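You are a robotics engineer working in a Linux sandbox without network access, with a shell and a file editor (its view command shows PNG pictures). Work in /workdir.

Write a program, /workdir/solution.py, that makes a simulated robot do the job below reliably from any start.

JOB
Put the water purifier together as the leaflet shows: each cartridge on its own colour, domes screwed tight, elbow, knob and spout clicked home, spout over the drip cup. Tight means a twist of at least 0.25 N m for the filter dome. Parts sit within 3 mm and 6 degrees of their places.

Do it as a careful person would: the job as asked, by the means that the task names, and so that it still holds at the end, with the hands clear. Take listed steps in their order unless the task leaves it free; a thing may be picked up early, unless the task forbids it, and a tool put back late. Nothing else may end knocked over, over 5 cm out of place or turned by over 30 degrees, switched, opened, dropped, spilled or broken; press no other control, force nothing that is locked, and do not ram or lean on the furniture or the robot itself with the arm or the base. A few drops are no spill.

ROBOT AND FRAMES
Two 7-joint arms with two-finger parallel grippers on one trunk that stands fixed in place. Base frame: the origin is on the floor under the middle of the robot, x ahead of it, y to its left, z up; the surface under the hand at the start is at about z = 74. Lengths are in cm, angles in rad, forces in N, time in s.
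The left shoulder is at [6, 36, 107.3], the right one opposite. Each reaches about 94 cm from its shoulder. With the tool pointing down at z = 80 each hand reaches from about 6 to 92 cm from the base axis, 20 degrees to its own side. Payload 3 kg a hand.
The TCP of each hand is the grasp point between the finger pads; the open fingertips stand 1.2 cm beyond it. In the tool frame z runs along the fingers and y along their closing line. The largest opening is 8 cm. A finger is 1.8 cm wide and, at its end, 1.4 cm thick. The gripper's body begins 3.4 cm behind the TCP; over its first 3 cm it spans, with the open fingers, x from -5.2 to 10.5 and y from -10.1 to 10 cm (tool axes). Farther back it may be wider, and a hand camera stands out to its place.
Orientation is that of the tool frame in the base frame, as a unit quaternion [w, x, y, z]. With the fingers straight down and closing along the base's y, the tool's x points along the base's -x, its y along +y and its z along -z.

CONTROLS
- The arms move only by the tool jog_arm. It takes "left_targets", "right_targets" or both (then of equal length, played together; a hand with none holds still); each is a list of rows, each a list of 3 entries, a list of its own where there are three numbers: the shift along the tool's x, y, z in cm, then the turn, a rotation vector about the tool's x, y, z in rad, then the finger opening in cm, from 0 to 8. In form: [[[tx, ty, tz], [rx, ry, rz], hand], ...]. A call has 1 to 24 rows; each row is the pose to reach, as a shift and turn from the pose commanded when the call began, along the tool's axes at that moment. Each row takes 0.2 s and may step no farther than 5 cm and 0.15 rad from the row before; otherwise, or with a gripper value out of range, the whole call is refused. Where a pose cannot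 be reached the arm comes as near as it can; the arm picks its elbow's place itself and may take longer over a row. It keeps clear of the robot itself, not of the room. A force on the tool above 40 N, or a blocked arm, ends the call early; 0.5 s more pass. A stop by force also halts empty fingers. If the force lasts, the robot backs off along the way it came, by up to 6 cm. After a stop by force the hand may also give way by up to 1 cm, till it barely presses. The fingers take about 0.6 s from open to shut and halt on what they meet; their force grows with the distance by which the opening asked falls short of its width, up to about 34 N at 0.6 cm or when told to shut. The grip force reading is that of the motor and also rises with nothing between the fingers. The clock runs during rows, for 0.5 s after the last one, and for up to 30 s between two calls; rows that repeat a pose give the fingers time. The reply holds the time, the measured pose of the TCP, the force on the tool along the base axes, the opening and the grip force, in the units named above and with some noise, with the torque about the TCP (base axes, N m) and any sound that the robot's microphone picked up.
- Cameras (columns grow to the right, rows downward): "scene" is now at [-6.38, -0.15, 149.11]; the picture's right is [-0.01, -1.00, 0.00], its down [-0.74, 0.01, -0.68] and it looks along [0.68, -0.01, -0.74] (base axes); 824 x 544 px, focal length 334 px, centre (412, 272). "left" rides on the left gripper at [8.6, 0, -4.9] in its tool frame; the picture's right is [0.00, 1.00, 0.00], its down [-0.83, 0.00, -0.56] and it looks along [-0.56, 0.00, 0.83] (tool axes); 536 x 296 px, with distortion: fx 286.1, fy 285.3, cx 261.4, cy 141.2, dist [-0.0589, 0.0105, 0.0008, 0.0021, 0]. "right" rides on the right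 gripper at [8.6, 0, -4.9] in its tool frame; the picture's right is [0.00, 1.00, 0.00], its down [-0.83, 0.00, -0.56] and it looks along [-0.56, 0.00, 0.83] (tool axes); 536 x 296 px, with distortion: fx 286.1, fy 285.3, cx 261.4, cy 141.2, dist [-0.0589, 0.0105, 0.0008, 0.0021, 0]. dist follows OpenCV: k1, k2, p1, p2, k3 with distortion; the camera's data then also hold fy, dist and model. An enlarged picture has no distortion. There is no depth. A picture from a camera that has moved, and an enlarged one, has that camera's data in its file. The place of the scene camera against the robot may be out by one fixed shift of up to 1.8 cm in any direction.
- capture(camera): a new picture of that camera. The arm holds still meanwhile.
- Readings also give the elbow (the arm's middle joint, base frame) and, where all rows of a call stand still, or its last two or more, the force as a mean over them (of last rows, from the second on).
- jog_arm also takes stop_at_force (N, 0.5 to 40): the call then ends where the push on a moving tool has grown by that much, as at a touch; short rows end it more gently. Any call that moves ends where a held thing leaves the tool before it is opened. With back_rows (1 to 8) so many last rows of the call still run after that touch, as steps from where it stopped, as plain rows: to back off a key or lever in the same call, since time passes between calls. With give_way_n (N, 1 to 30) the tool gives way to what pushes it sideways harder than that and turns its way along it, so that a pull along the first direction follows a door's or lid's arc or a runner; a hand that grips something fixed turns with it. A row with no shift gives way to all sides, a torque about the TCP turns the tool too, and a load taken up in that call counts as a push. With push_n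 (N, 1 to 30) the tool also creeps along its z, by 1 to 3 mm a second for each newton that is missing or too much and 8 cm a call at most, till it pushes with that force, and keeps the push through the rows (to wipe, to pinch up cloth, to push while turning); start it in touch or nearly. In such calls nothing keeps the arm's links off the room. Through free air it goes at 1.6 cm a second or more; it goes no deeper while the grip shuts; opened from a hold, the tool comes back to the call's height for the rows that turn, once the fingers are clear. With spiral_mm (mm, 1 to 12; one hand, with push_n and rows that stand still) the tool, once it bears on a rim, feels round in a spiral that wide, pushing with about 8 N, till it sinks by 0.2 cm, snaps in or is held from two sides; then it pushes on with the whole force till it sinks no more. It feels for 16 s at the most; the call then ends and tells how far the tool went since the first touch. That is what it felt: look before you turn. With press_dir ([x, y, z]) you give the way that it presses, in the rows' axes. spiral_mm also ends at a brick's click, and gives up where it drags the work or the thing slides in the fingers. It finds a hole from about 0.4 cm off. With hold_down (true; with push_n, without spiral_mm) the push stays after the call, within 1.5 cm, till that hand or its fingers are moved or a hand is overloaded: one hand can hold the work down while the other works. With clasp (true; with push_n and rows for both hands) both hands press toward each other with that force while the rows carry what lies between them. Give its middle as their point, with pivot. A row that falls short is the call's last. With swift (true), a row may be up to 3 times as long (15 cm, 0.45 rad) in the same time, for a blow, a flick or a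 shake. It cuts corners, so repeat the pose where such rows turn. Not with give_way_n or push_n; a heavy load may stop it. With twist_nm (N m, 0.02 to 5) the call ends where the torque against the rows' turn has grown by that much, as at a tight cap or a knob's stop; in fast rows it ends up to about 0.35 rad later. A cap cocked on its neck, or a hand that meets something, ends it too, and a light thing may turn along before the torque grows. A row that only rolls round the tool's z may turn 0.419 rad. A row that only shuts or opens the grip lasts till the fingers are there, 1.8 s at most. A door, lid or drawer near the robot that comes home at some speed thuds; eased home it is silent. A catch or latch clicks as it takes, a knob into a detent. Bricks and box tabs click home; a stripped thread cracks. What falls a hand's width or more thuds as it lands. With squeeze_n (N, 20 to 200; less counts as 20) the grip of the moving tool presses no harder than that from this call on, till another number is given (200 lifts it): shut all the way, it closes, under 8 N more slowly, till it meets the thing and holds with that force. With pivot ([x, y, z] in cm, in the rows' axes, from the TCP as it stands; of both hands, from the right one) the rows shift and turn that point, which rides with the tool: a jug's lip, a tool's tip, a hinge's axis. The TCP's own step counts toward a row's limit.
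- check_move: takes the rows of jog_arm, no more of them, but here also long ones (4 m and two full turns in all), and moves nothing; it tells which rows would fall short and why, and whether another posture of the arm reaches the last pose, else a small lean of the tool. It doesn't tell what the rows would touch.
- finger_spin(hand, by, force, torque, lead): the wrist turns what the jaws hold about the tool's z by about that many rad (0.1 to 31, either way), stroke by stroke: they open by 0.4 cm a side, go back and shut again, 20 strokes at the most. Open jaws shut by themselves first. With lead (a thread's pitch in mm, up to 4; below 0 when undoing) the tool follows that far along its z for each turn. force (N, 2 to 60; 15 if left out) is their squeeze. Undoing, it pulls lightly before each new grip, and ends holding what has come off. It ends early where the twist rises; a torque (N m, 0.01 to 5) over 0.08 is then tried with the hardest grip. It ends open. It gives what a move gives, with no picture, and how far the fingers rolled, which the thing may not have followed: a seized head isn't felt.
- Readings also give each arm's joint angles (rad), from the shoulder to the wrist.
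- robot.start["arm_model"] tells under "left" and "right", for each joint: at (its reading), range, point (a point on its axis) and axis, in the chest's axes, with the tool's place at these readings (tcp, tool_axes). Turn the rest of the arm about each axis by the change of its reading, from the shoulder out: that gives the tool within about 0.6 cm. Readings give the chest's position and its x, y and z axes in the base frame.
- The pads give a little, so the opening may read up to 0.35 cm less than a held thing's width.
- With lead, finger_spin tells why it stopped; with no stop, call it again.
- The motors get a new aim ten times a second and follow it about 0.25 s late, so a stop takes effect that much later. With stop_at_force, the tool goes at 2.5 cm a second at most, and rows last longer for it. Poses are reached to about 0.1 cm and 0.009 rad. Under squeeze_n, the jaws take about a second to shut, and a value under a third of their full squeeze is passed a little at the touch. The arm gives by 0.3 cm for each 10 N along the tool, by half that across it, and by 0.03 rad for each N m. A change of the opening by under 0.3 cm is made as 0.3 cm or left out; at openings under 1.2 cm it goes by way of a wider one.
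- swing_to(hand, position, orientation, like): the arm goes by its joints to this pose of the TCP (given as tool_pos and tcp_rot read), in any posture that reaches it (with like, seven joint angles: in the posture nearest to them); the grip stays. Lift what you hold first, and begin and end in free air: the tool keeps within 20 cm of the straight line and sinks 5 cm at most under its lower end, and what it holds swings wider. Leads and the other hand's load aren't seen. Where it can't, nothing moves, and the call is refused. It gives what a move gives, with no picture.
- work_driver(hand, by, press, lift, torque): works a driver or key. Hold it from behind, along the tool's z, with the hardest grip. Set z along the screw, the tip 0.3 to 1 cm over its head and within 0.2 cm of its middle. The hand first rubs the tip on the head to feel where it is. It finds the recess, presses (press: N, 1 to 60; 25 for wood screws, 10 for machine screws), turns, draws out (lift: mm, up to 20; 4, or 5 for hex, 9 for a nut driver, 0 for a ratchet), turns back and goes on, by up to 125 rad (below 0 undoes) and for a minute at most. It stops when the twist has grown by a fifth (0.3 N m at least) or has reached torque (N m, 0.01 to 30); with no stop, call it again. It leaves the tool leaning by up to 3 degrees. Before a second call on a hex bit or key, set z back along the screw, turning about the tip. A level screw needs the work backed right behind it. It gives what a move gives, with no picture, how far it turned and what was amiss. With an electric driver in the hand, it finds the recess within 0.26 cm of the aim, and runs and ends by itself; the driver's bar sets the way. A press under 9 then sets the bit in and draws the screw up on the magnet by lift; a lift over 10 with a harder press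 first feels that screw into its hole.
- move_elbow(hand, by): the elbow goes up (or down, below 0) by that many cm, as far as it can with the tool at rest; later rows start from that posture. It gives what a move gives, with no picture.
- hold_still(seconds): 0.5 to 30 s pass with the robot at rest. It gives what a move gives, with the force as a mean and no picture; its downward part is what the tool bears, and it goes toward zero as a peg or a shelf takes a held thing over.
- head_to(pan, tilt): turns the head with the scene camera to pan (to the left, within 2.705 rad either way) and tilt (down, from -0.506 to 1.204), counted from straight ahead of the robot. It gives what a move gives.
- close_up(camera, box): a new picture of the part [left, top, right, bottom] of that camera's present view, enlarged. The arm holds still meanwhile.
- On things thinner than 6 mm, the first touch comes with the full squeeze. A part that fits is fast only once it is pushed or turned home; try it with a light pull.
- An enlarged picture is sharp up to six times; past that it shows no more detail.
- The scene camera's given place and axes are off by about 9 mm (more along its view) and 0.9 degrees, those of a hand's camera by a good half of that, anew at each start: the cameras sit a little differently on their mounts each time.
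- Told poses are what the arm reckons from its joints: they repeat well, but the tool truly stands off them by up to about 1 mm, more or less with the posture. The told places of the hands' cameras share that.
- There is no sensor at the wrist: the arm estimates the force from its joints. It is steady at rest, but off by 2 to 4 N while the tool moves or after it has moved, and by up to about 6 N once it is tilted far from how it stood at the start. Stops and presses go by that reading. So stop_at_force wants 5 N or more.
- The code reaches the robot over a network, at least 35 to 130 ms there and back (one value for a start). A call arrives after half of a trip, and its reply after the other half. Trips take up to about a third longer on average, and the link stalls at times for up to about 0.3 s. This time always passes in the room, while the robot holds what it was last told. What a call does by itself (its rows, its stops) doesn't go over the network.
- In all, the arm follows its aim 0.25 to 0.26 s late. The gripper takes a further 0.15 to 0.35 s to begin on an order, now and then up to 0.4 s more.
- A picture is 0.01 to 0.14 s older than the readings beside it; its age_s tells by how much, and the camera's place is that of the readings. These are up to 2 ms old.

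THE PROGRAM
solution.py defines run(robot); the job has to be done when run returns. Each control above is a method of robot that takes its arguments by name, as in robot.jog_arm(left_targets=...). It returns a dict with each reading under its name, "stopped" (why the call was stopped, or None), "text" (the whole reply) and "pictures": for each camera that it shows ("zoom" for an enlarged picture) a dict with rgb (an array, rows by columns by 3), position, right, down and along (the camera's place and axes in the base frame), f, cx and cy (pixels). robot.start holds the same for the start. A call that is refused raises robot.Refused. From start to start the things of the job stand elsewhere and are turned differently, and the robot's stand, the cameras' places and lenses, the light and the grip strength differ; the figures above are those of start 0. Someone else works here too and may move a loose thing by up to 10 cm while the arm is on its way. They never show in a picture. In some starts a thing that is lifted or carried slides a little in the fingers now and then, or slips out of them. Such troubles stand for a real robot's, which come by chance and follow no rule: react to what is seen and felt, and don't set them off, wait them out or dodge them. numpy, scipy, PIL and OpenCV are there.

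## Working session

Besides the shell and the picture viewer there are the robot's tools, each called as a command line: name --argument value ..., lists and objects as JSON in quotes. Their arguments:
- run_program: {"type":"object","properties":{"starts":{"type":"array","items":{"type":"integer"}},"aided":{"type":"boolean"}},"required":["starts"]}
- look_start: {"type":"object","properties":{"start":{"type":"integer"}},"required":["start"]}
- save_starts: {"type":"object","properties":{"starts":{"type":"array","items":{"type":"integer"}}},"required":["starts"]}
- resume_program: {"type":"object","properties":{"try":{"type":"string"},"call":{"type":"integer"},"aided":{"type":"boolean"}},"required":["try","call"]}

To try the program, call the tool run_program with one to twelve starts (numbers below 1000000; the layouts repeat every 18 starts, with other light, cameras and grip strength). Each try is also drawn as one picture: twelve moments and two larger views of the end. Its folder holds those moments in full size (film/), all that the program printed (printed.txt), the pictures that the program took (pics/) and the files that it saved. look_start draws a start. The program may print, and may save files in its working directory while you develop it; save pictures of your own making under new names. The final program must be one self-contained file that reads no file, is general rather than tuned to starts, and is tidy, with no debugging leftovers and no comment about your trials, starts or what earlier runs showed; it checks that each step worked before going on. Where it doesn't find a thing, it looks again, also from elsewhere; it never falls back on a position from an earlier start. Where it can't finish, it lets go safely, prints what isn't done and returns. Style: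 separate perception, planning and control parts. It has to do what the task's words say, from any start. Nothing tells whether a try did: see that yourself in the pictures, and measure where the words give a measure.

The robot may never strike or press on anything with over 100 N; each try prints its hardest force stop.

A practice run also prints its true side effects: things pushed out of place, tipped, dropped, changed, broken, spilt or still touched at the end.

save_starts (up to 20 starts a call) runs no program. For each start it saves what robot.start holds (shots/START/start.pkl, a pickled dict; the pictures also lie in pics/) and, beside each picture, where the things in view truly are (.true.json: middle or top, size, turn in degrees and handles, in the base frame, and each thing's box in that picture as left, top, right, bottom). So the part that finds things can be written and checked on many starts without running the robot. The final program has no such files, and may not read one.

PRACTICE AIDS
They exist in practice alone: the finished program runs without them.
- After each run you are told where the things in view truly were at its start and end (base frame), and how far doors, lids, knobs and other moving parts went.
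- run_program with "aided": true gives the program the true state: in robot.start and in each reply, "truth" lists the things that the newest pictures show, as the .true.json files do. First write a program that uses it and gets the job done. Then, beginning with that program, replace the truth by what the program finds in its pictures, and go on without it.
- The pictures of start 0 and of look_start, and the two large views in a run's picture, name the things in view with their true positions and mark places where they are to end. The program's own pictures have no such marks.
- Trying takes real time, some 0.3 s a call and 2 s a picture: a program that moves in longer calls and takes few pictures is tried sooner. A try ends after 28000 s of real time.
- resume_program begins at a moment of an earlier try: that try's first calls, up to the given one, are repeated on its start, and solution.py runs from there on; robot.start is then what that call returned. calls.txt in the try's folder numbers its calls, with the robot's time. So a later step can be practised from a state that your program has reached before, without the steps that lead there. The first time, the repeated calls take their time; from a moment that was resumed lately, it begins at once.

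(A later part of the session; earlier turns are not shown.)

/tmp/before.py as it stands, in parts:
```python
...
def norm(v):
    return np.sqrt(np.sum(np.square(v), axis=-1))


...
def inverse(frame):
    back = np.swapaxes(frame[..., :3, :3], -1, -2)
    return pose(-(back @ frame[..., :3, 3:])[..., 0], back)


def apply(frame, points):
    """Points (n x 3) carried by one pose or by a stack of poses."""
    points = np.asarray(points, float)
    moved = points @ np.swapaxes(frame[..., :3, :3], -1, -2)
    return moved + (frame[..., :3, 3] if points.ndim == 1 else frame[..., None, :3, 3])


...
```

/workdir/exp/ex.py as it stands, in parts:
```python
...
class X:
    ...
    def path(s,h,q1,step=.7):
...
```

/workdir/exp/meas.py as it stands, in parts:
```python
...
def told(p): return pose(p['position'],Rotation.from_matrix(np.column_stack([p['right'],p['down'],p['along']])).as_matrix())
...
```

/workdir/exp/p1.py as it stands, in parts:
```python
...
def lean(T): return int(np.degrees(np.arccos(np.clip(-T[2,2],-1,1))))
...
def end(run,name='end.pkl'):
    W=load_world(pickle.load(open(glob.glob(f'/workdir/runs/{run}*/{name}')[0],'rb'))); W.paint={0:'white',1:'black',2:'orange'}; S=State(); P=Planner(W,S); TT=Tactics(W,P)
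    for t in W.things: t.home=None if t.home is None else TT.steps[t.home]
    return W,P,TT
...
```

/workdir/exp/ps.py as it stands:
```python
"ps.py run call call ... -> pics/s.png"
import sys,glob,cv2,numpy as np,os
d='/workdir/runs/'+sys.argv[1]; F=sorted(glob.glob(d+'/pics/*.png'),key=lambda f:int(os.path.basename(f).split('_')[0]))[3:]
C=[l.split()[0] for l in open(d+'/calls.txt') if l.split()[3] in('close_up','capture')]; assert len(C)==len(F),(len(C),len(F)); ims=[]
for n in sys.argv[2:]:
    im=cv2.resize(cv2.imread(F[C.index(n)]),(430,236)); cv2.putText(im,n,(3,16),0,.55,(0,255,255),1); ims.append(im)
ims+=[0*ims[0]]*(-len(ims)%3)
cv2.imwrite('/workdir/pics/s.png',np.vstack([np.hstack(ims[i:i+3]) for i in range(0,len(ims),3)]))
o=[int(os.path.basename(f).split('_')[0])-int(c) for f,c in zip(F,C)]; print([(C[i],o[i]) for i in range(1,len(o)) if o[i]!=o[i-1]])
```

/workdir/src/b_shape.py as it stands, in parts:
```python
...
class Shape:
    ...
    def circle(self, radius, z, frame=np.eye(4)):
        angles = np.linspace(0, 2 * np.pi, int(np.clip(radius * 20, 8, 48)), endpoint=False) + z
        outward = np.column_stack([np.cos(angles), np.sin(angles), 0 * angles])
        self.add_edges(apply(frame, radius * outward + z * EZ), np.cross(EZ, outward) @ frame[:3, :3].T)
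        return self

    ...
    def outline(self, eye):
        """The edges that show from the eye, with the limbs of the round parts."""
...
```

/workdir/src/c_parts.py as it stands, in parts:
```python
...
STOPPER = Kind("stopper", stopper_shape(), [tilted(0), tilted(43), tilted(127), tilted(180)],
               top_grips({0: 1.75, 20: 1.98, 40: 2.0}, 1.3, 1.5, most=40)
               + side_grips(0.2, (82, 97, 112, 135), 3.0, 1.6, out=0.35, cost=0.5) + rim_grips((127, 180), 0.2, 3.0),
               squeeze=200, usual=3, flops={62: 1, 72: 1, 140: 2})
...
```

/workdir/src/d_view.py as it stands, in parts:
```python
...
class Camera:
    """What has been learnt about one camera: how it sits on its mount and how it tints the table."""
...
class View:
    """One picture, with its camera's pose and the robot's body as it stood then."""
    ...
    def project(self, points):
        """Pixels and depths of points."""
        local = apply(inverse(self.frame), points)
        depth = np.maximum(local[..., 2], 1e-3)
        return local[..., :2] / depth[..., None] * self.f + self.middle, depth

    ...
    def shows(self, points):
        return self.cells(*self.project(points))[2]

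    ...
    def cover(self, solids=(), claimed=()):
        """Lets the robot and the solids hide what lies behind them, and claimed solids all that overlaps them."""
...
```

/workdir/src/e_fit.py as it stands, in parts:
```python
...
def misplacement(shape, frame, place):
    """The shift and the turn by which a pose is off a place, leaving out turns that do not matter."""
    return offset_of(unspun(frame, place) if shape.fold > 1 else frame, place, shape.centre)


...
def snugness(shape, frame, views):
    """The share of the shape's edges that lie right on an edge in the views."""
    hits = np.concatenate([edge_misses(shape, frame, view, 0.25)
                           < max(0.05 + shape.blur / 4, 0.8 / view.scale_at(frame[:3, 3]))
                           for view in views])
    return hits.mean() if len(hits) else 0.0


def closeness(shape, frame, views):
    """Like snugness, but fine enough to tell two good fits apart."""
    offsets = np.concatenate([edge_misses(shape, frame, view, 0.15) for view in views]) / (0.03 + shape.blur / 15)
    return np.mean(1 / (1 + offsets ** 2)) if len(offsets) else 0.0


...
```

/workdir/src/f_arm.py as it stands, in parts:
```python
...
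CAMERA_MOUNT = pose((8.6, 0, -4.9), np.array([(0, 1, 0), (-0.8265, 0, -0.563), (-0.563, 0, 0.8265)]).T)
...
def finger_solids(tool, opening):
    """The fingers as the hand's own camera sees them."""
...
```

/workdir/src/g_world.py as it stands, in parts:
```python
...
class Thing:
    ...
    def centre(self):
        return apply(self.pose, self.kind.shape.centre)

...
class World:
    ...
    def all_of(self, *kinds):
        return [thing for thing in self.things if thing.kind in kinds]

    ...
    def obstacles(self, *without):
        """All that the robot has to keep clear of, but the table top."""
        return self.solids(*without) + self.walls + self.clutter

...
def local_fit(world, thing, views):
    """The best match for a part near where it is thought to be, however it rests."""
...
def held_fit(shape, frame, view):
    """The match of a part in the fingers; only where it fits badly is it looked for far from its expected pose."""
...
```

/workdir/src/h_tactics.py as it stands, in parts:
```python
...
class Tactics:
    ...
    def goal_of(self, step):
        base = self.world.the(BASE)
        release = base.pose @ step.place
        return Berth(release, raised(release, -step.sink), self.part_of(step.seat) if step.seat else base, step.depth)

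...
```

View /workdir/pics/s.png

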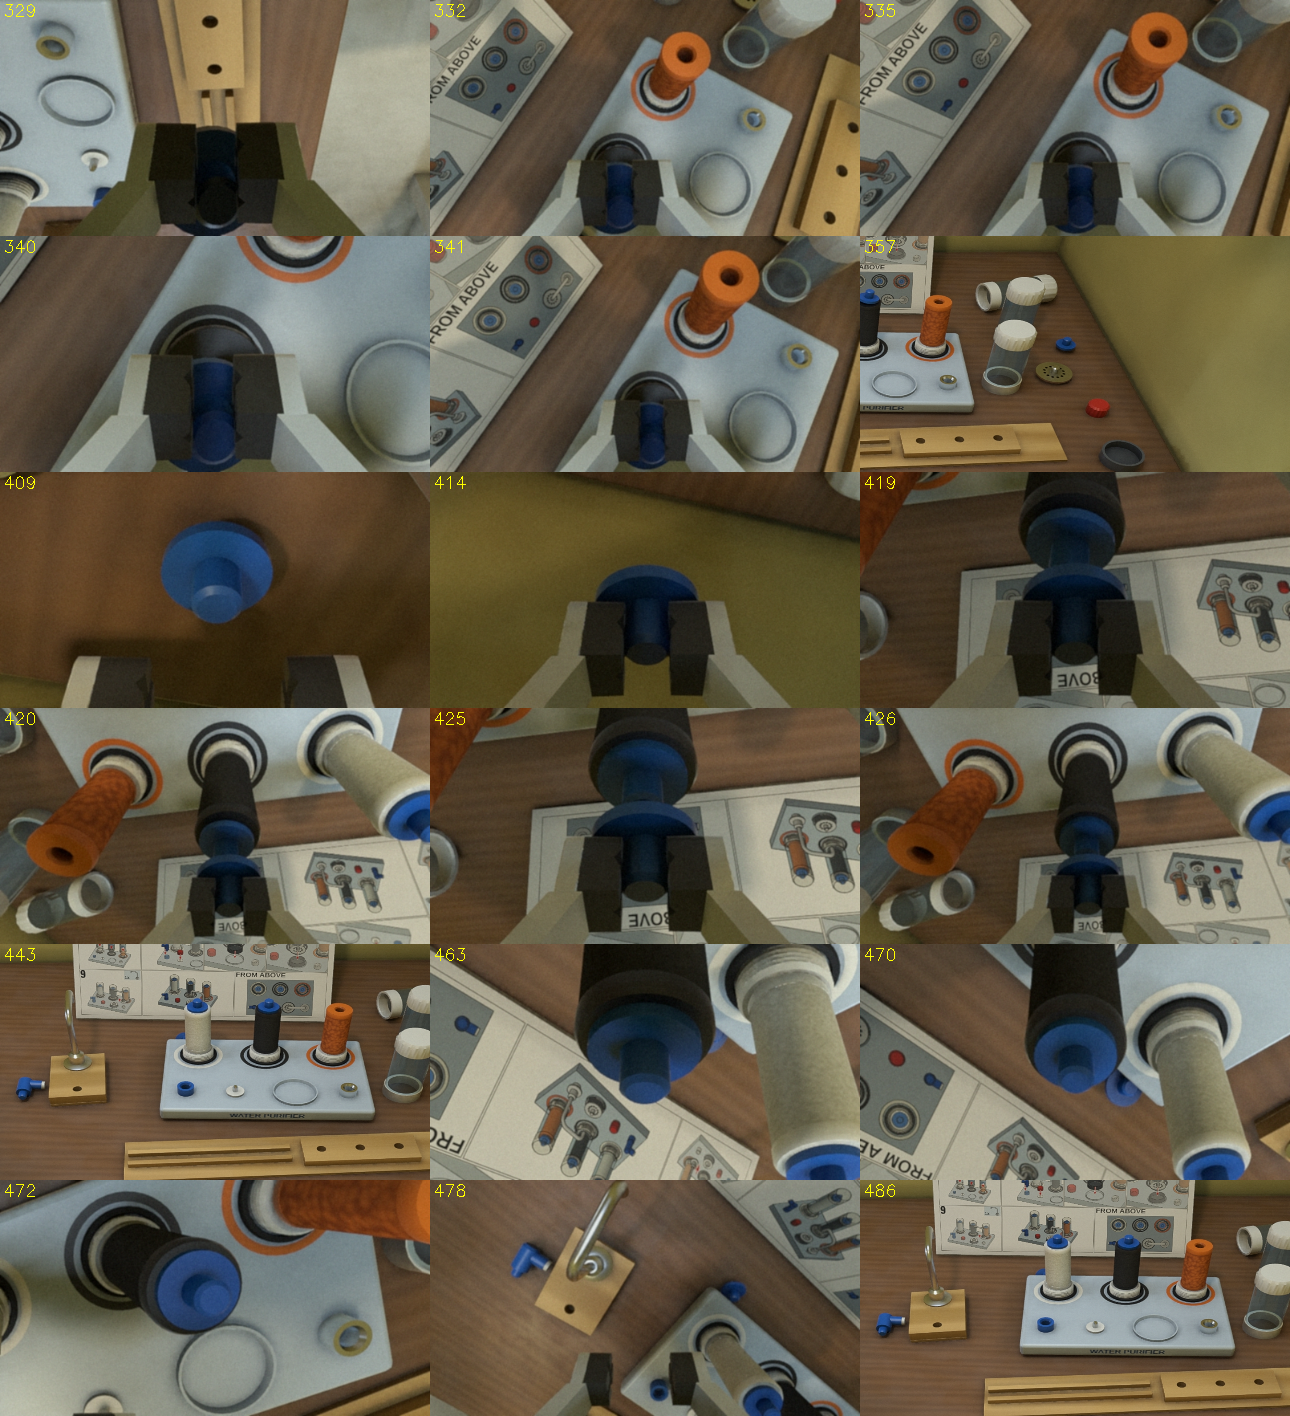

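```bash
cd /workdir; sed -n 1,198p src/g_world.py
```

```text
# ======================================================================================
# Perception: what is known of the table and the things on it
# ======================================================================================

SURE, LIKELY = 0.5, 0.28      # scores of a match
SEAM = 0.3                    # width of the dark seam between the table and the wall
FIRST_DOUBT = 4.0             # how far off things may be before the cameras are calibrated
SLIDE = (0.1, 0.1, 0.002, 0, 0, 0.002)        # how far a pose strays when a thing slides a little
SIDEWAYS = np.array([EX, EY, -EX, -EY])


class Thing:
    """A part or a fixture at its pose."""

    def __init__(self, kind, frame, score=1.0):
        self.kind, self.pose, self.score = kind, frame, score
        self.home = None           # the step of the job by which it has been fitted

    @property
    def solids(self):
        return carried(self.pose, self.kind.shape.solids)

    @property
    def hull(self):
        return apply(self.pose, self.kind.shape.hull)

    @property
    def centre(self):
        return apply(self.pose, self.kind.shape.centre)

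    @property
    def core(self):
        """A point inside it that is near its point of balance."""
        balance = apply(self.pose, self.kind.shape.balance)
        return min((solid.frame[:3, 3] for solid in self.solids), key=lambda point: norm(point - balance))

    @property
    def rolls(self):
        """Whether it is a long round thing on its side."""
        return self.kind.shape.fold > 1 and self.kind.shape.size > 4 and abs(self.pose[2, 2]) < 0.3


def flat_grid(low, high, step, z=0.0):
    x, y = np.meshgrid(*(np.arange(low[i], high[i] + 1e-6, step) for i in (0, 1)), indexing="ij")
    return np.stack([x, y, np.full_like(x, z)], -1)


class World:
    def __init__(self):
        self.things = []
        self.table, self.table_bounds = pose((0, 0, TABLE_Z)), np.array([(20.0, -85.0), (115.0, 70.0)])
        self.walls, self.clutter = [], []
        self.paint = {}            # the colour round each neck
        self.mirages = []          # matches that a closer look did not bear out
        self.doubt = FIRST_DOUBT   # how far off all of this may be

    def all_of(self, *kinds):
        return [thing for thing in self.things if thing.kind in kinds]

    def the(self, kind):
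        return next(iter(self.all_of(kind)), None)

    @property
    def parts(self):
        return self.all_of(*KIT)

    def missing(self):
        """The kinds of the kit, as often as a part of that kind is still to be found."""
        return [kind for index, kind in enumerate(KIT) if KIT[:index + 1].count(kind) > len(self.all_of(kind))]

    def discard(self, part):
        self.things.remove(part)
        self.mirages.append(part)

    def doubt_all_under(self, thing):
        for part in self.parts:
            if norm((part.centre - thing.centre)[:2]) < 1.5:
                part.score = 0.0

    def move(self, thing, frame):
        """Gives a thing a new pose; the base takes along all that is fitted on it."""
        for part in self.parts if thing.kind is BASE else ():
            if part.home:
                part.pose = frame @ inverse(thing.pose) @ part.pose
        thing.pose = frame

    def solids(self, *without):
        return [solid for thing in self.things if thing not in without for solid in thing.solids]

    def obstacles(self, *without):
        """All that the robot has to keep clear of, but the table top."""
        return self.solids(*without) + self.walls + self.clutter

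    def tall_obstacles(self):
        return self.walls + self.clutter + [solid for leaflet in self.all_of(LEAFLET) for solid in leaflet.solids]

    def table_top(self, height=0.0):
        return cuboid((self.table_bounds[0, 0] - 3, -200, -30), (200, 200, height), self.table)

    def slab(self, *without):
        """The table with the room that parts may take up on it."""
        return self.table_top(self.ceiling(*without) - TABLE_Z)

    def ceiling(self, *without):
        """The height of the tallest part."""
        tops = [thing.hull[:, 2].max() for thing in self.parts if thing not in without]
        return max(tops + [TABLE_Z + DOME_HEIGHT])

    def holes(self):
        return [(thing, thing.pose @ hole) for kind, holes in ((BOARD, BOARD_HOLES), (BLOCK, BLOCK_HOLES))
                for thing in self.all_of(kind) for hole in holes]

    def perches(self, kind, step):
        """The poses in which a part of the kind stands in a hole or hangs on a neck, turned in such steps."""
        spins = spin(np.arange(0, 2 * np.pi, step))
        if kind is RING:
            return [self.the(BASE).pose @ neck @ spins @ perch for neck in NECKS for perch in RING_PERCHES]
        return [hole @ spins for _, hole in self.holes() if kind.plug]

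    def table_points(self, step, margin=0.0):
        grid = flat_grid(self.table_bounds[0] + margin, self.table_bounds[1] - margin, step)
        return apply(self.table, grid.reshape(-1, 3))

    def inset(self, points):
        """How far points are from the table's front edge."""
        return apply(inverse(self.table), points)[..., 0] - self.table_bounds[0, 0]

    def overlap(self, kind, frames, *without):
        """How deep the inside of a part at these poses reaches into the known things."""
        inside = [solid.frame[:3, 3] for solid in kind.shape.solids if solid.frame[2, 3] > 0]
        points = apply(frames, kind.shape.hull if kind is RING else np.array(inside))
        depths = [-distances(solid, points).min(-1) for solid in self.solids(*without)]
        return np.max(depths + [np.zeros(frames.shape[:-2])], 0)


class Ground:
    """The heights of the fixtures' tops over the table."""
    CELL, CORNER = 0.2, np.array([-10.0, -120.0])
    SLOPES = np.array(list(itertools.product((0, -1, 1), repeat=2)))

    def __init__(self, world):
        self.heights = np.zeros((1100, 800), np.float32)
        boxes = [solid for thing in world.all_of(BASE, BOARD, BLOCK) for solid in thing.solids]
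        for corners in sorted(map(hull_points, boxes), key=lambda corners: corners[:, 2].max()):
            outline = cv2.convexHull(np.round((corners[:, :2] - self.CORNER) / self.CELL).astype(np.int32))
            cv2.fillConvexPoly(self.heights, outline, float(corners[:, 2].max() - TABLE_Z))

    def rested(self, shape, frame, spots):
        """A rest pose set down on each spot of the table, lifted and tipped where it comes to lie on a fixture."""
        frames, balance = pose(spots) @ frame, apply(frame, shape.balance)
        hull = apply(frame, shape.hull)
        hull = hull[np.argsort(hull[:, 2])]
        feet = hull[np.unique(np.round(hull[:, :2] * 3.5 / shape.size), axis=0, return_index=True)[1]]
        cells = np.round((spots[:, None, :2] + feet[:, :2] - self.CORNER) / self.CELL).astype(int)
        needed = self.heights[cells[..., 1].clip(0, 1099), cells[..., 0].clip(0, 799)] - feet[:, 2]
        some = np.nonzero(needed.max(1) > 0.1)[0]
        if len(some):
            slopes, rows = np.zeros((len(some), 2)), np.arange(len(some))
            for step in (0.25, 0.15, 0.08, 0.04):
                tried = slopes[:, None] + step * self.SLOPES
                lifts = (needed[some, None] - tried @ (feet - balance)[:, :2].T).max(-1)
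                slopes = tried[rows, lifts.argmin(1)]
            steps = np.column_stack([0 * slopes, lifts.min(1), slopes[:, 1], -slopes[:, 0], 0 * rows])
            frames[some] = nudged(frames[some], steps, spots[some] + balance)
        return frames


def colour_mask(view, colour, reach):
    """At half size, how much the picture has of the colour within so many pixels. Metal shows by its edges."""
    if COLOURS[colour] == "metal":
        return view.edge_map(reach).max(0)[1::2, 1::2] / np.float32(255)
    return cv2.dilate(likeness(view, view.tones[1::2, 1::2], colour), np.ones((int(reach / 2) + 1,) * 2, np.uint8))


def rough_guesses(kind, rests, view, spots, step, ground=None, count=20000):
    """The rest poses on the spots at which the view has most of the kind's colours."""
    shape, scale = kind.shape, view.scale_at(spots.mean(0))
    probes = shape.skin[spread_over(14, len(shape.skin))]
    colours, which = np.unique(probes[:, 3].astype(int), return_inverse=True)
    masks = np.stack([colour_mask(view, colour, 0.8 * step * scale) for colour in colours])
    masks = np.maximum(masks, 0.5 * SHEEN[colours, None, None])
    amount = cv2.blur(masks.max(0) - masks.min(), (int(0.75 * shape.size * scale) + 1,) * 2)
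    found = []
    for rest in rests:
        row, column, _ = view.cells(*view.project(spots + apply(rest, shape.centre)))
        near = spots[amount[row // 2 - 1, column // 2 - 1] > 0.05]
        for frame in kind.headings(rest, min(0.25, 1.4 * step / shape.size)) @ rest:
            frames = ground.rested(shape, frame, near) if ground else pose(near) @ frame
            row, column, seen = view.cells(*view.project(apply(frames, probes[:, :3])))
            values = np.where(seen, masks[which, row // 2 - 1, column // 2 - 1], 0.4).mean(1) * (seen.mean(1) > 0.3)
            best = np.argsort(-values)[:min(np.sum(values > 0.5), count // 8)]
            found.append((values[best], near[best], frames[best]))
    values, places, frames = (np.concatenate(column) for column in zip(*found))
    patches = np.floor(places / (4 * step)) @ (1e6, 1e3, 1)
    order = np.lexsort((-values - 0.02 * RANDOM.random(len(values)), patches))
    rank = np.arange(len(order)) - np.searchsorted(patches[order], patches[order])
    return frames[order[np.argsort((rank + 3) / values[order] ** 4)[:count]]]
```

```bash
cd /workdir; ./exp/t <<'EOF'
import glob,re,collections
S=collections.defaultdict(list)
for f in sorted(glob.glob('/workdir/runs/0*/log.txt')):
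    r=f.split('/')[-2]
    if int(r[:3])<37: continue
    for blk in re.split(r'\n(?= *\d+ PLAN)',open(f).read())[1:]:
        m=re.match(r' *\d+ PLAN (.*) \| (.*) [\d.]+ (\w+) grip (\d+) lean (\d+) carry goal',blk)
        if not m: continue
        lefts=re.findall(r'\n *\d+ left (-?[\d.]+)',blk)
        S[m[2].split()[-1],int(m[4])].append((len(lefts),'SETBACK' in blk,r[9:]))
for k in sorted(S): v=S[k]; print(k,len(v),'retries',[(n,r) for n,s,r in v if n>1],'setb',[r for n,s,r in v if s])
EOF
```

```text
('cartridge', 0) 57 retries [] setb ['86', '109', '138', '141']
('cartridge', 1) 11 retries [] setb []
('cartridge', 2) 8 retries [] setb []
('cup', 0) 6 retries [(2, '109')] setb []
('cup', 2) 14 retries [] setb []
('cup', 4) 5 retries [] setb ['85']
('dome', 0) 71 retries [(3, '134')] setb ['89', '89', '134', '140']
('elbow', 19) 22 retries [] setb ['86']
('elbow', 22) 1 retries [] setb []
('grid', 0) 3 retries [] setb []
('grid', 1) 2 retries [(2, '109'), (2, '109')] setb ['109', '109']
('grid', 2) 15 retries [] setb ['85', '139']
('grid', 3) 4 retries [(2, '109')] setb ['109']
('grid', 4) 5 retries [] setb []
('knob', 0) 7 retries [] setb ['89']
('knob', 2) 5 retries [] setb []
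('knob', 3) 3 retries [] setb ['109']
('knob', 4) 9 retries [] setb []
('ring', 0) 29 retries [] setb ['139']
('ring', 3) 44 retries [] setb ['143']
('spout', 0) 17 retries [] setb ['109']
('spout', 8) 6 retries [] setb []
('stopper', 0) 7 retries [] setb []
('stopper', 1) 31 retries [] setb ['89']
('stopper', 2) 16 retries [(2, '84')] setb ['127', '144']
('stopper', 3) 15 retries [] setb []
('stopper', 4) 3 retries [] setb ['99']
```

```bash
cd /workdir; ./exp/t <<'EOF' | cut -c1-190
import glob,re,collections
for f in sorted(glob.glob('/workdir/runs/0*/log.txt')):
    r=f.split('/')[-2]
    if int(r[:3])<37: continue
    for blk in re.split(r'\n(?= *\d+ PLAN)',open(f).read())[1:]:
        m=re.match(r' *\d+ PLAN (.*) \| (stopper) [\d.]+ (\w+) grip (\d+) lean (\d+) carry goal',blk)
        if not m: continue
        if m[4] in '24':
            print(r,m[4],'lean',m[5],re.findall(r'\n *\d+ left (-?[\d.]+)',blk),re.findall(r'home \w+ left (.*)',blk),re.findall(r'SETBACK (.*)',blk),[ (x[0],x[1]) for x in re.findall(r'in hand.* sh([\d.]+) sn([\d.]+)',blk)][:2],re.findall(r'in hand.*moved (.*)',blk)[:1])
EOF
```

```text
037_start84 2 lean 21 ['0.51'] ['-0.04'] [] [('0.80', '0.88'), ('0.81', '0.87')] ['[-0.04, 0.01, -0.04, -0.85, 1.4, 0.33]']
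037_start84 2 lean 20 ['0.71', '0.20'] ['0.08'] [] [('0.76', '0.98'), ('0.74', '0.93')] ['[-0.09, 0.0, -0.02, -0.51, -0.01, 0.19]']
037_start86 2 lean 22 ['0.65'] ['0.03'] [] [('0.88', '0.87'), ('0.85', '0.83')] ['[0.07, 0.05, 0.01, 0.17, -0.22, -0.06]']
037_start88 2 lean 20 ['0.56'] ['-0.04'] [] [('0.79', '0.91'), ('0.80', '0.82')] ['[-0.02, 0.02, 0.0, 0.03, 0.47, -0.01]']
037_start99 2 lean 20 ['0.57'] ['-0.05'] [] [('0.80', '0.97'), ('0.80', '0.91')] ['[-0.04, 0.06, -0.01, 0.03, 0.44, -0.01]']
037_start99 4 lean 3 [] [] ['the right hand did not get where it should (stopped in row 3 (right hand): the held thing left the tool; the commanded pose is now the measured one)'] [] []
037_start99 4 lean 3 ['0.42'] ['-0.04'] [] [('0.96', '0.75'), ('0.93', '0.87')] ['[-0.05, 0.01, 0.04, -0.11, -0.07, 0.09]']
040_start113 2 lean 21 ['0.64'] ['0.03'] [] [('0.80', '0.93'), ('0.84', '0.93')] ['[-0.04, -0.05, -0.02, -0.12, 0.72, 0.04]']
040_start113 2 lean 21 ['0.49'] ['-0.09'] [] [('0.84', '0.88'), ('0.82', '0.85')] ['[-0.07, 0.08, 0.04, -0.21, 0.69, 0.08]']
040_start115 2 lean 20 ['0.63'] ['0.01'] [] [('0.80', '0.89'), ('0.79', '0.78')] ['[-0.02, -0.03, -0.05, -0.34, 0.47, 0.13]']
040_start127 2 lean 20 [] [] ['the fingers met something on their way to the stopper', 'the left hand did not get where it should (None)'] [] []
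041_start134 2 lean 20 ['0.61'] ['0.05'] [] [('0.85', '0.91'), ('0.84', '0.83')] ['[0.05, -0.07, -0.06, -0.25, 0.13, 0.09]']
041_start137 2 lean 23 ['0.60'] ['0.01'] [] [('0.82', '0.87'), ('0.79', '0.88')] ['[-0.0, 0.03, -0.08, 0.08, -0.21, -0.03]']
041_start138 2 lean 22 ['0.33'] ['0.04'] [] [('0.69', '0.93'), ('0.74', '0.82')] ['[-0.25, -0.03, 0.31, -0.1, -3.87, 0.03]']
041_start138 2 lean 20 ['0.57'] ['-0.01'] [] [('0.75', '0.89'), ('0.76', '0.84')] ['[-0.19, -0.06, -0.01, -0.17, 0.41, 0.06]']
042_start140 2 lean 23 ['0.43'] ['-0.04'] [] [('0.81', '0.92'), ('0.82', '0.82')] ['[0.05, 0.05, -0.02, -0.24, -0.5, 0.09]']
042_start144 2 lean 20 [] [] ['the stopper has moved'] [] []
042_start144 2 lean 20 ['0.41'] ['-0.03'] [] [('0.82', '0.77'), ('0.80', '0.88')] ['[0.03, -0.0, -0.03, 0.14, -0.23, -0.05]']
042_start144 4 lean 3 ['0.58'] ['-0.00'] [] [('1.00', '0.92'), ('1.00', '0.95')] ['[-0.0, 0.03, 0.05, -0.52, -0.12, 0.44]']
```

```bash
cd /workdir; sed -n '/def check_load/,/def roll/p;/def holds/,/^$/p' src/i_rig.py; sed -n '/^def stopper_shape/,/^$/p;/^def cartridge_shape/,/^$/p' src/c_parts.py;  python3 exp/ps.py 047_start209 317 319 322 324 329 334 >/dev/null
```

```text
    def holds(self, hand, grip):
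        """Whether the fingers stand as far apart as they do on the part."""
        return max(grip.width - 0.75, 0.15) < self.width(hand) < grip.width + 0.5

    def check_load(self, hand):
        load = self.loads[hand]
        if load and not self.openings[hand] and not self.holds(hand, load.grip):
            raise Setback(f"the {load.thing.kind.name} slipped out of the fingers")

    # ---- Pictures ----

    def body_in_view_of(self, camera):
        return [solid for hand in HANDS for solid in (finger_solids(self.tool(hand), self.width(hand)) if hand == camera
                                                      else self.arms[hand].body(self.posture(hand), self.width(hand)))]

    def enlarged(self, camera, middle, size):
        """A picture of a part of the camera's view, kept inside its frame."""
        whole = PICTURE_SIZES[camera]
        size = whole * np.clip(np.max(size / whole), 1 / 6, 1)
        corner = np.clip(middle - size / 2, 0, whole - size)
        box = [int(edge) for edge in (*corner, *(corner + size))]
        return self.robot.close_up(camera=camera, box=box)["pictures"]["zoom"]

    def hand_view(self, hand, points=None, border=1.5):
        """What the hand's camera shows of the points and a border round them, or of everything."""
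        middle, size = PICTURE_SIZES[hand] / 2, PICTURE_SIZES[hand]
        if points is not None:
            lens = self.robot.start["pictures"][hand]
            local = apply(inverse(self.tool(hand) @ CAMERA_MOUNT), points)
            scales = lens["f"] / np.maximum(local[:, 2:], 3.0)
            pixels = np.clip(local[:, :2] * scales + (lens["cx"], lens["cy"]), 0, size)
            low, high = (pixels - border * scales).min(0), (pixels + border * scales).max(0)
            middle, size = (low + high) / 2, high - low
        picture = self.enlarged(hand, middle, size)
        log_picture(picture, hand, self)  # DEV
        return View(picture, self.cameras[hand], self.body_in_view_of(hand))

    def scene_view(self):
        return View(self.robot.capture(camera="scene")["pictures"]["scene"], self.cameras["scene"],
                    self.body_in_view_of("scene"))

    def mosaic(self, points):
        """The scene camera's view of the points, joined from enlarged pictures."""
        whole = self.robot.capture(camera="scene")["pictures"]["scene"]
        pixels = np.clip(View(whole, self.cameras["scene"]).project(points)[0], 0, PICTURE_SIZES["scene"])
        low, high, size = pixels.min(0), pixels.max(0), PICTURE_SIZES["scene"] / 4
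        columns, rows = (np.linspace(low[i] + size[i] / 2, high[i] - size[i] / 2,
                                     max(int(np.ceil((high[i] - low[i] - 10) / (size[i] - 10))), 1)) for i in (0, 1))
        tiles = [self.enlarged("scene", np.array([column, row]), size) for row in rows for column in columns]
        picture = stitched(whole, tiles)
        log_picture(picture, "scene", self)  # DEV
        return View(picture, self.cameras["scene"], self.body_in_view_of("scene"))
def cartridge_shape(end_colour, side_colour):
    top = CARTRIDGE_HEIGHT
    shape = Shape(ROUND).lathe([(1.85, 0), (1.85, top - 0.1)], side_colour, soft=(1,))
    shape.lathe([(1.85, top - 0.1), (1.77, top), (0.78, top)], end_colour, soft=(0,))
    shape.lathe([(1.85, 0), (0.78, 0)], end_colour, soft=(0,))
    shape.lathe([(0.78, top), (0.62, top - 0.25), (0.62, 0.25), (0.78, 0)], soft=(0, 1, 2, 3))
    return shape.finish(cylinder(1.85, 0, top))

def stopper_shape():
    profile = [(0, -1), (0.4, -1), (0.56, -0.8), (0.56, 0), (1.5, 0), (1.5, 0.4), (0.65, 0.4), (0.65, 1.5),
               (0.52, 1.65), (0, 1.65)]
    return Shape(ROUND).lathe(profile, "blue", soft=(2,)).finish(
        cylinder(0.45, -1, 0), cylinder(1.5, 0, 0.4), cylinder(0.62, 0.4, 1.62))
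```

View /workdir/pics/s.png

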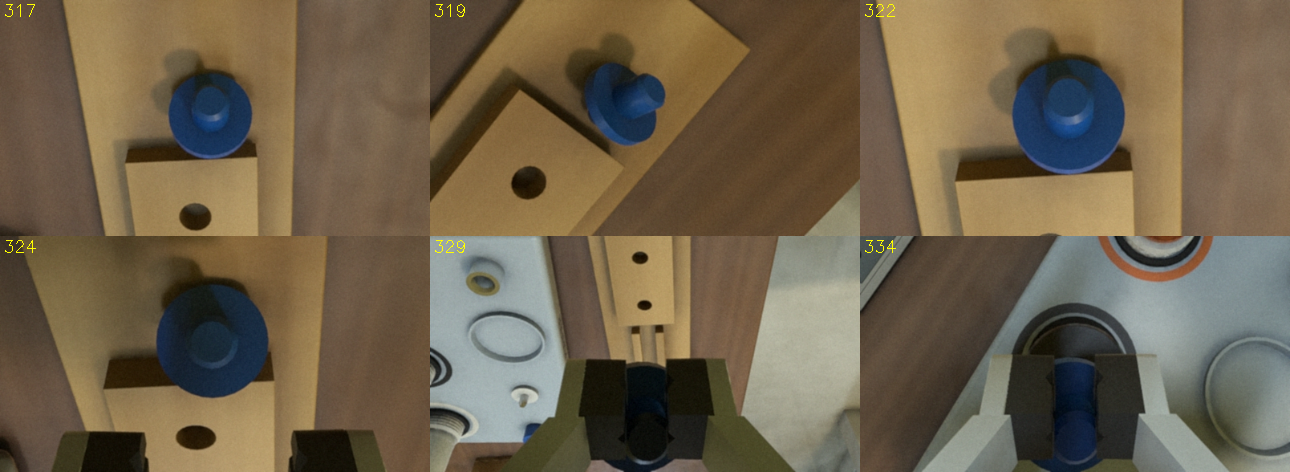

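```bash
cd /workdir; cat exp/endfit.py; sed -n '/^def wary_fit/,/^$/p;/^def closeness/,/^$/p;/^def snugness/,/^$/p' src/e_fit.py; sed -n '/def feel/,/def loosen/p' src/i_rig.py
```

```text
"endfit.py run x y deg : cup/grid against the base in the last hand pictures of a final-build run"
from p1 import *
import json
def go(run,x,y,deg):
    F=sorted(glob.glob(f'/workdir/runs/{run}/pics/*zoom.png'),key=lambda f:int(os.path.basename(f).split('_')[0]))[-95:]
    B=pose((x,y,74))@spin(np.radians(deg)); out=[]
    for f in F:
        d=json.load(open(f[:-3]+'json'))
        if d['position'][2]>125: continue
        d['rgb']=cv2.imread(f)[...,::-1].copy(); cam=Camera(); cam.table_tone=None; v=View(d,cam); cam.table_tone=np.median(v.tones.reshape(-1,3),0); v=View(d,cam)
        c=(B@CUP_RIM)[:3,3]
        if not v.shows(c+3.2*SIDEWAYS).all() or v.scale_at(c)<13 or d['position'][2]<92: continue
        m=best_fit(BASE.shape,pose(flat_grid((-.6,-.6),(.6,.6),.15).reshape(-1,3))@B,[v],(.15,.15,.15,.006,.006,.008),3); b=m.pose
        if snugness(BASE.shape,b,[v])<.45: continue
        for k,P in ((CUP,CUP_RIM),(GRID,raised(CUP_RIM,1.2))):
            fits=[play_fit(k.shape,b@P@spin(a),[v]) for a in ((0,.13,.26,.39) if k is GRID else (0,))]; g=max(fits,key=lambda g:closeness(k.shape,g,[v]))
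            if (s:=snugness(k.shape,g,[v]))>.7: out.append('%s:%s%s'%(os.path.basename(f)[:-9],k.name[5],(inverse(b@P)@g)[:2,3].round(2).tolist()))
    print(run,' '.join(out))
if __name__=='__main__': go(sys.argv[1],*map(float,sys.argv[2:]))
def snugness(shape, frame, views):
    """The share of the shape's edges that lie right on an edge in the views."""
    hits = np.concatenate([edge_misses(shape, frame, view, 0.25)
                           < max(0.05 + shape.blur / 4, 0.8 / view.scale_at(frame[:3, 3]))
                           for view in views])
    return hits.mean() if len(hits) else 0.0

def closeness(shape, frame, views):
    """Like snugness, but fine enough to tell two good fits apart."""
    offsets = np.concatenate([edge_misses(shape, frame, view, 0.15) for view in views]) / (0.03 + shape.blur / 15)
    return np.mean(1 / (1 + offsets ** 2)) if len(offsets) else 0.0

def wary_fit(shape, expected, guesses, views, spread, widest):
    """The match near the expected pose, unless one that grows from the guesses fits the edges clearly better."""
    starts = distinct(shape, guesses, scores(shape, guesses, views, 0.15)[0], 8, 0.3)
    fits = [refine(shape, expected, views, spread)]
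    fits += [refine(shape, start, views, widest, expected) for start in (expected, *starts)]
    worths = [closeness(shape, fit, views) - 0.06 * norm(misplacement(shape, fit, expected) * (1, 1, 1, 5, 5, 5))
              for fit in fits]
    worths[0] += 0.07
    return judged(shape, fits[np.argmax(worths)], views)
    def feel(self, hand, tool, force=TOUCH, stride=0.2):
        """Lowers the tool to a pose unless it meets so much force; returns how high above that pose it ends."""
        self.lead(hand, [tool], stride, stop_at_force=force)
        return self.height_over(hand, tool)

    def press(self, hand, tool, force):
        """Pushes down toward a pose with that force, and eases off again."""
        self.feel(hand, raised(tool, -force * GIVE), force, CREEPING)
        slack = self.height_over(hand, self.aims[hand])
        if slack > 0.1:
            self.lead(hand, [raised(self.aims[hand], slack)], 0.4)

    def rub(self, hand, tool, force, **options):
        """Leads the tool to a pose while it bears down with that force."""
        self.lead(hand, [tool], 0.4, push_n=force, press_dir=(-self.aims[hand][2, :3]).tolist(), **options)

    def roll(self, hand, angle, lead=0.0, **options):
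        """Rolls the tool about its z, going along it by the lead for each radian; tells whether nothing stopped it."""
        angles = np.linspace(0, angle, int(abs(angle) / (0.2 if lead else 0.38)) + 2)[1:]
        return self.jog(hand, self.aims[hand] @ pose(np.outer(lead * angles, EZ)) @ spin(angles), **options)

    def swing(self, hand, route):
        """Goes along the postures by the joints, in legs short enough to keep to them."""
        longest, last = 4 if self.loads[hand] else 9, 0
        leg = longest
        while last < len(route) - 1:
            ahead = min(last + leg, len(route) - 1)
            tool = self.arms[hand].tool(route[ahead])
            try:
                arrived = self.call("swing_to", hand=hand, position=tool[:3, 3].tolist(), like=route[ahead].tolist(),
                                    orientation=np.roll(Rotation.from_matrix(tool[:3, :3]).as_quat(), 1).tolist())
            except Setback:
                if leg == 1:
                    raise
                leg //= 2
                continue
            if not arrived:
                raise Setback(f"a swing was stopped: {self.readings['stopped']}")
            self.check_load(hand)
            last, leg = ahead, longest

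    def travel(self, planner, hand, goal, will_do=None):
        """Takes the hand through the air to a posture, or to another with the same pose of the tool that will do."""
        if hand != self.busy_hand:
            resting, self.busy_hand = self.busy_hand, hand
            if resting:
                self.fly(planner, resting, PARKED)
        self.fly(planner, hand, goal, will_do)

    def fly(self, planner, hand, goal, will_do=None):
        if np.abs(self.posture(hand) - goal).max() < 0.02:
            return
        tools = planner.glide(hand, planner.route(hand, goal))
        if tools is not None:
            if not self.jog(hand, tools):
                raise Setback(f"the {hand} hand was stopped on its way: {self.readings['stopped']}")
            self.check_load(hand)
            there = self.miss(hand, tools[-1]) < 1.0
            if there and (will_do(self.posture(hand)) if will_do else np.abs(self.posture(hand) - goal).max() < 0.45):
                return
        self.swing(hand, planner.route(hand, goal))

    def park(self, planner):
        for hand in HANDS:
            self.fly(planner, hand, PARKED)
        self.busy_hand = None

    # ---- Fingers ----

    def set_fingers(self, hand, opening, **options):
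        self.openings[hand] = opening
        self.jog(hand, np.array([self.aims[hand]] * 2), **options)

    def loosen_grip(self, hand):
```

```bash
cd /workdir; cat > exp/fin.py <<'EOF'
"views of a final-build run by call number"
from p1 import *
import json
def fview(run,call,cams,hand='right',width=1.15):
    d='/workdir/runs/'+run; F=sorted(glob.glob(d+'/pics/*.png'),key=lambda f:int(os.path.basename(f).split('_')[0]))[3:]
    C=[int(l.split()[0]) for l in open(d+'/calls.txt') if l.split()[3] in('close_up','capture')]; f=F[C.index(call)]
    p=json.load(open(f[:-3]+'json')); p['rgb']=cv2.imread(f)[...,::-1].copy(); cam=Camera(); cam.mount_error,cam.table_tone=cams[hand]
    tool=View(p,cam).told@inverse(CAMERA_MOUNT)
    return View(p,cam,finger_solids(tool,width)),tool
EOF
./exp/t <<'EOF'
from fin import *
cams=pickle.load(open('/workdir/runs/048_start209/world.pkl','rb'))['cams']; W,P,TT=end('048_start209','world.pkl'); R='047_start209'
t=min(W.all_of(STOPPER),key=lambda t:norm(t.centre[:2]-(52.7,-40.8))); sh=STOPPER.shape
vs=[fview(R,c,cams,width=2.8)[0].cover(W.obstacles(t)) for c in (317,319)]
m=local_fit(W,t,vs); print(m.score,180-lean(m.pose),apply(m.pose,sh.centre)); t.pose=m.pose
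goal=TT.goal_of(TT.steps[7]).release; print('goal',goal[:3,3])
F=F0=inverse(STOPPER.grips[4].frame)
for c in (329,334,340):
    v,tool=fview(R,c,cams); v.told=inverse(tool)@v.told
    m=held_fit(sh,F,v); s=snugness(sh,m.pose,[v])
    print(c,'lean',lean(tool),misplacement(sh,m.pose,F0).round(2),'sn %.2f cl %.2f'%(s,closeness(sh,m.pose,[v])),'planned cl %.2f'%closeness(sh,F0,[v]),'pos-goal',((tool@m.pose)-goal)[:3,3].round(2),'prev',((tool@F)-goal)[:3,3].round(2),180-lean(tool@F),'F0',((tool@F0)-goal)[:3,3].round(2),180-lean(tool@F0))
    if s>.4: F=m.pose
EOF
```

```text
0.7780865564792736 44 [ 52.698 -40.88   75.603]
goal [ 77.257 -23.132  87.1  ]
329 lean 3 [-0.31 -0.   -0.58  0.    0.01 -0.  ] sn 0.59 cl 0.63 planned cl 0.30 pos-goal [-25.05 -19.69   6.47] prev [-25.09 -19.95   5.86] 37 F0 [-25.09 -19.95   5.86] 37
334 lean 48 [-0.29 -0.01 -0.57 -0.    0.01  0.  ] sn 0.57 cl 0.59 planned cl 0.42 pos-goal [ 0.54 -1.1   4.59] prev [ 0.54 -1.09  4.59] 89 F0 [ 0.76 -1.69  4.43] 89
340 lean 48 [-0.33 -0.02 -0.54 -0.    0.02  0.  ] sn 0.58 cl 0.59 planned cl 0.44 pos-goal [ 0.58 -1.14  3.93] prev [ 0.57 -1.15  3.98] 90 F0 [ 0.78 -1.73  3.82] 89
```

```bash
cd /workdir; ./exp/t <<'EOF'
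from fin import *
cams=pickle.load(open('/workdir/runs/048_start209/world.pkl','rb'))['cams']; W,P,TT=end('048_start209','world.pkl'); R='047_start209'
t=min(W.all_of(STOPPER),key=lambda t:norm(t.centre[:2]-(52.7,-40.8))); sh=STOPPER.shape
goal=TT.goal_of(TT.steps[7]).release; print('goal',goal[:3,3])
F=F0=inverse(STOPPER.grips[3].frame); ims=[]
def draw(v,frames):
    k=3; im=cv2.resize(np.clip(v.rgb*2.5,0,255).astype(np.uint8),None,fx=k,fy=k,interpolation=cv2.INTER_CUBIC)
    for fr,col in frames:
        Pn=apply(fr,sh.outline(apply(inverse(fr),v.eye))[:,:3])
        for u,ok in zip(v.project(Pn)[0],v.shows(Pn)):
            if ok: cv2.circle(im,tuple(np.round((u+.5)*k).astype(int)),2,col,-1)
    return im[-480:,im.shape[1]//2-220:im.shape[1]//2+220]
for c in (329,334,340):
    v,tool=fview(R,c,cams); v.told=inverse(tool)@v.told
    m=held_fit(sh,F,v); s=snugness(sh,m.pose,[v])
    print(c,'lean',lean(tool),misplacement(sh,m.pose,F0).round(2),'sn %.2f cl %.2f'%(s,closeness(sh,m.pose,[v])),'planned cl %.2f'%closeness(sh,F0,[v]),'pos-goal',((tool@m.pose)-goal)[:3,3].round(2),'prev',((tool@F)-goal)[:3,3].round(2),180-lean(tool@F),'F0',((tool@F0)-goal)[:3,3].round(2),180-lean(tool@F0))
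    ims.append(np.vstack([draw(v,[]),draw(v,[(F0,(0,255,0)),(m.pose,(255,0,0))])]))
    if s>.4: F=m.pose
cv2.imwrite('/workdir/pics/s.png',np.hstack(ims)[...,::-1])
EOF
```

```text
goal [ 77.257 -23.132  87.1  ]
329 lean 3 [-0.24 -0.05 -0.17 -0.   -0.1  -0.  ] sn 0.41 cl 0.58 planned cl 0.39 pos-goal [-24.61 -17.18   6.23] prev [-24.69 -17.42   6.03] 44 F0 [-24.69 -17.42   6.03] 44
334 lean 48 [-0.31 -0.05 -0.56 -0.   -0.12 -0.  ] sn 0.57 cl 0.65 planned cl 0.46 pos-goal [-0.05  0.54  2.64] prev [0.07 0.21 2.44] 3 F0 [ 0.14 -0.1   2.51] 9
340 lean 48 [-0.29 -0.04 -0.57 -0.   -0.12 -0.  ] sn 0.60 cl 0.56 planned cl 0.47 pos-goal [-0.03  0.47  2.04] prev [-0.02  0.48  2.01] 3 F0 [ 0.16 -0.16  1.88] 9
```

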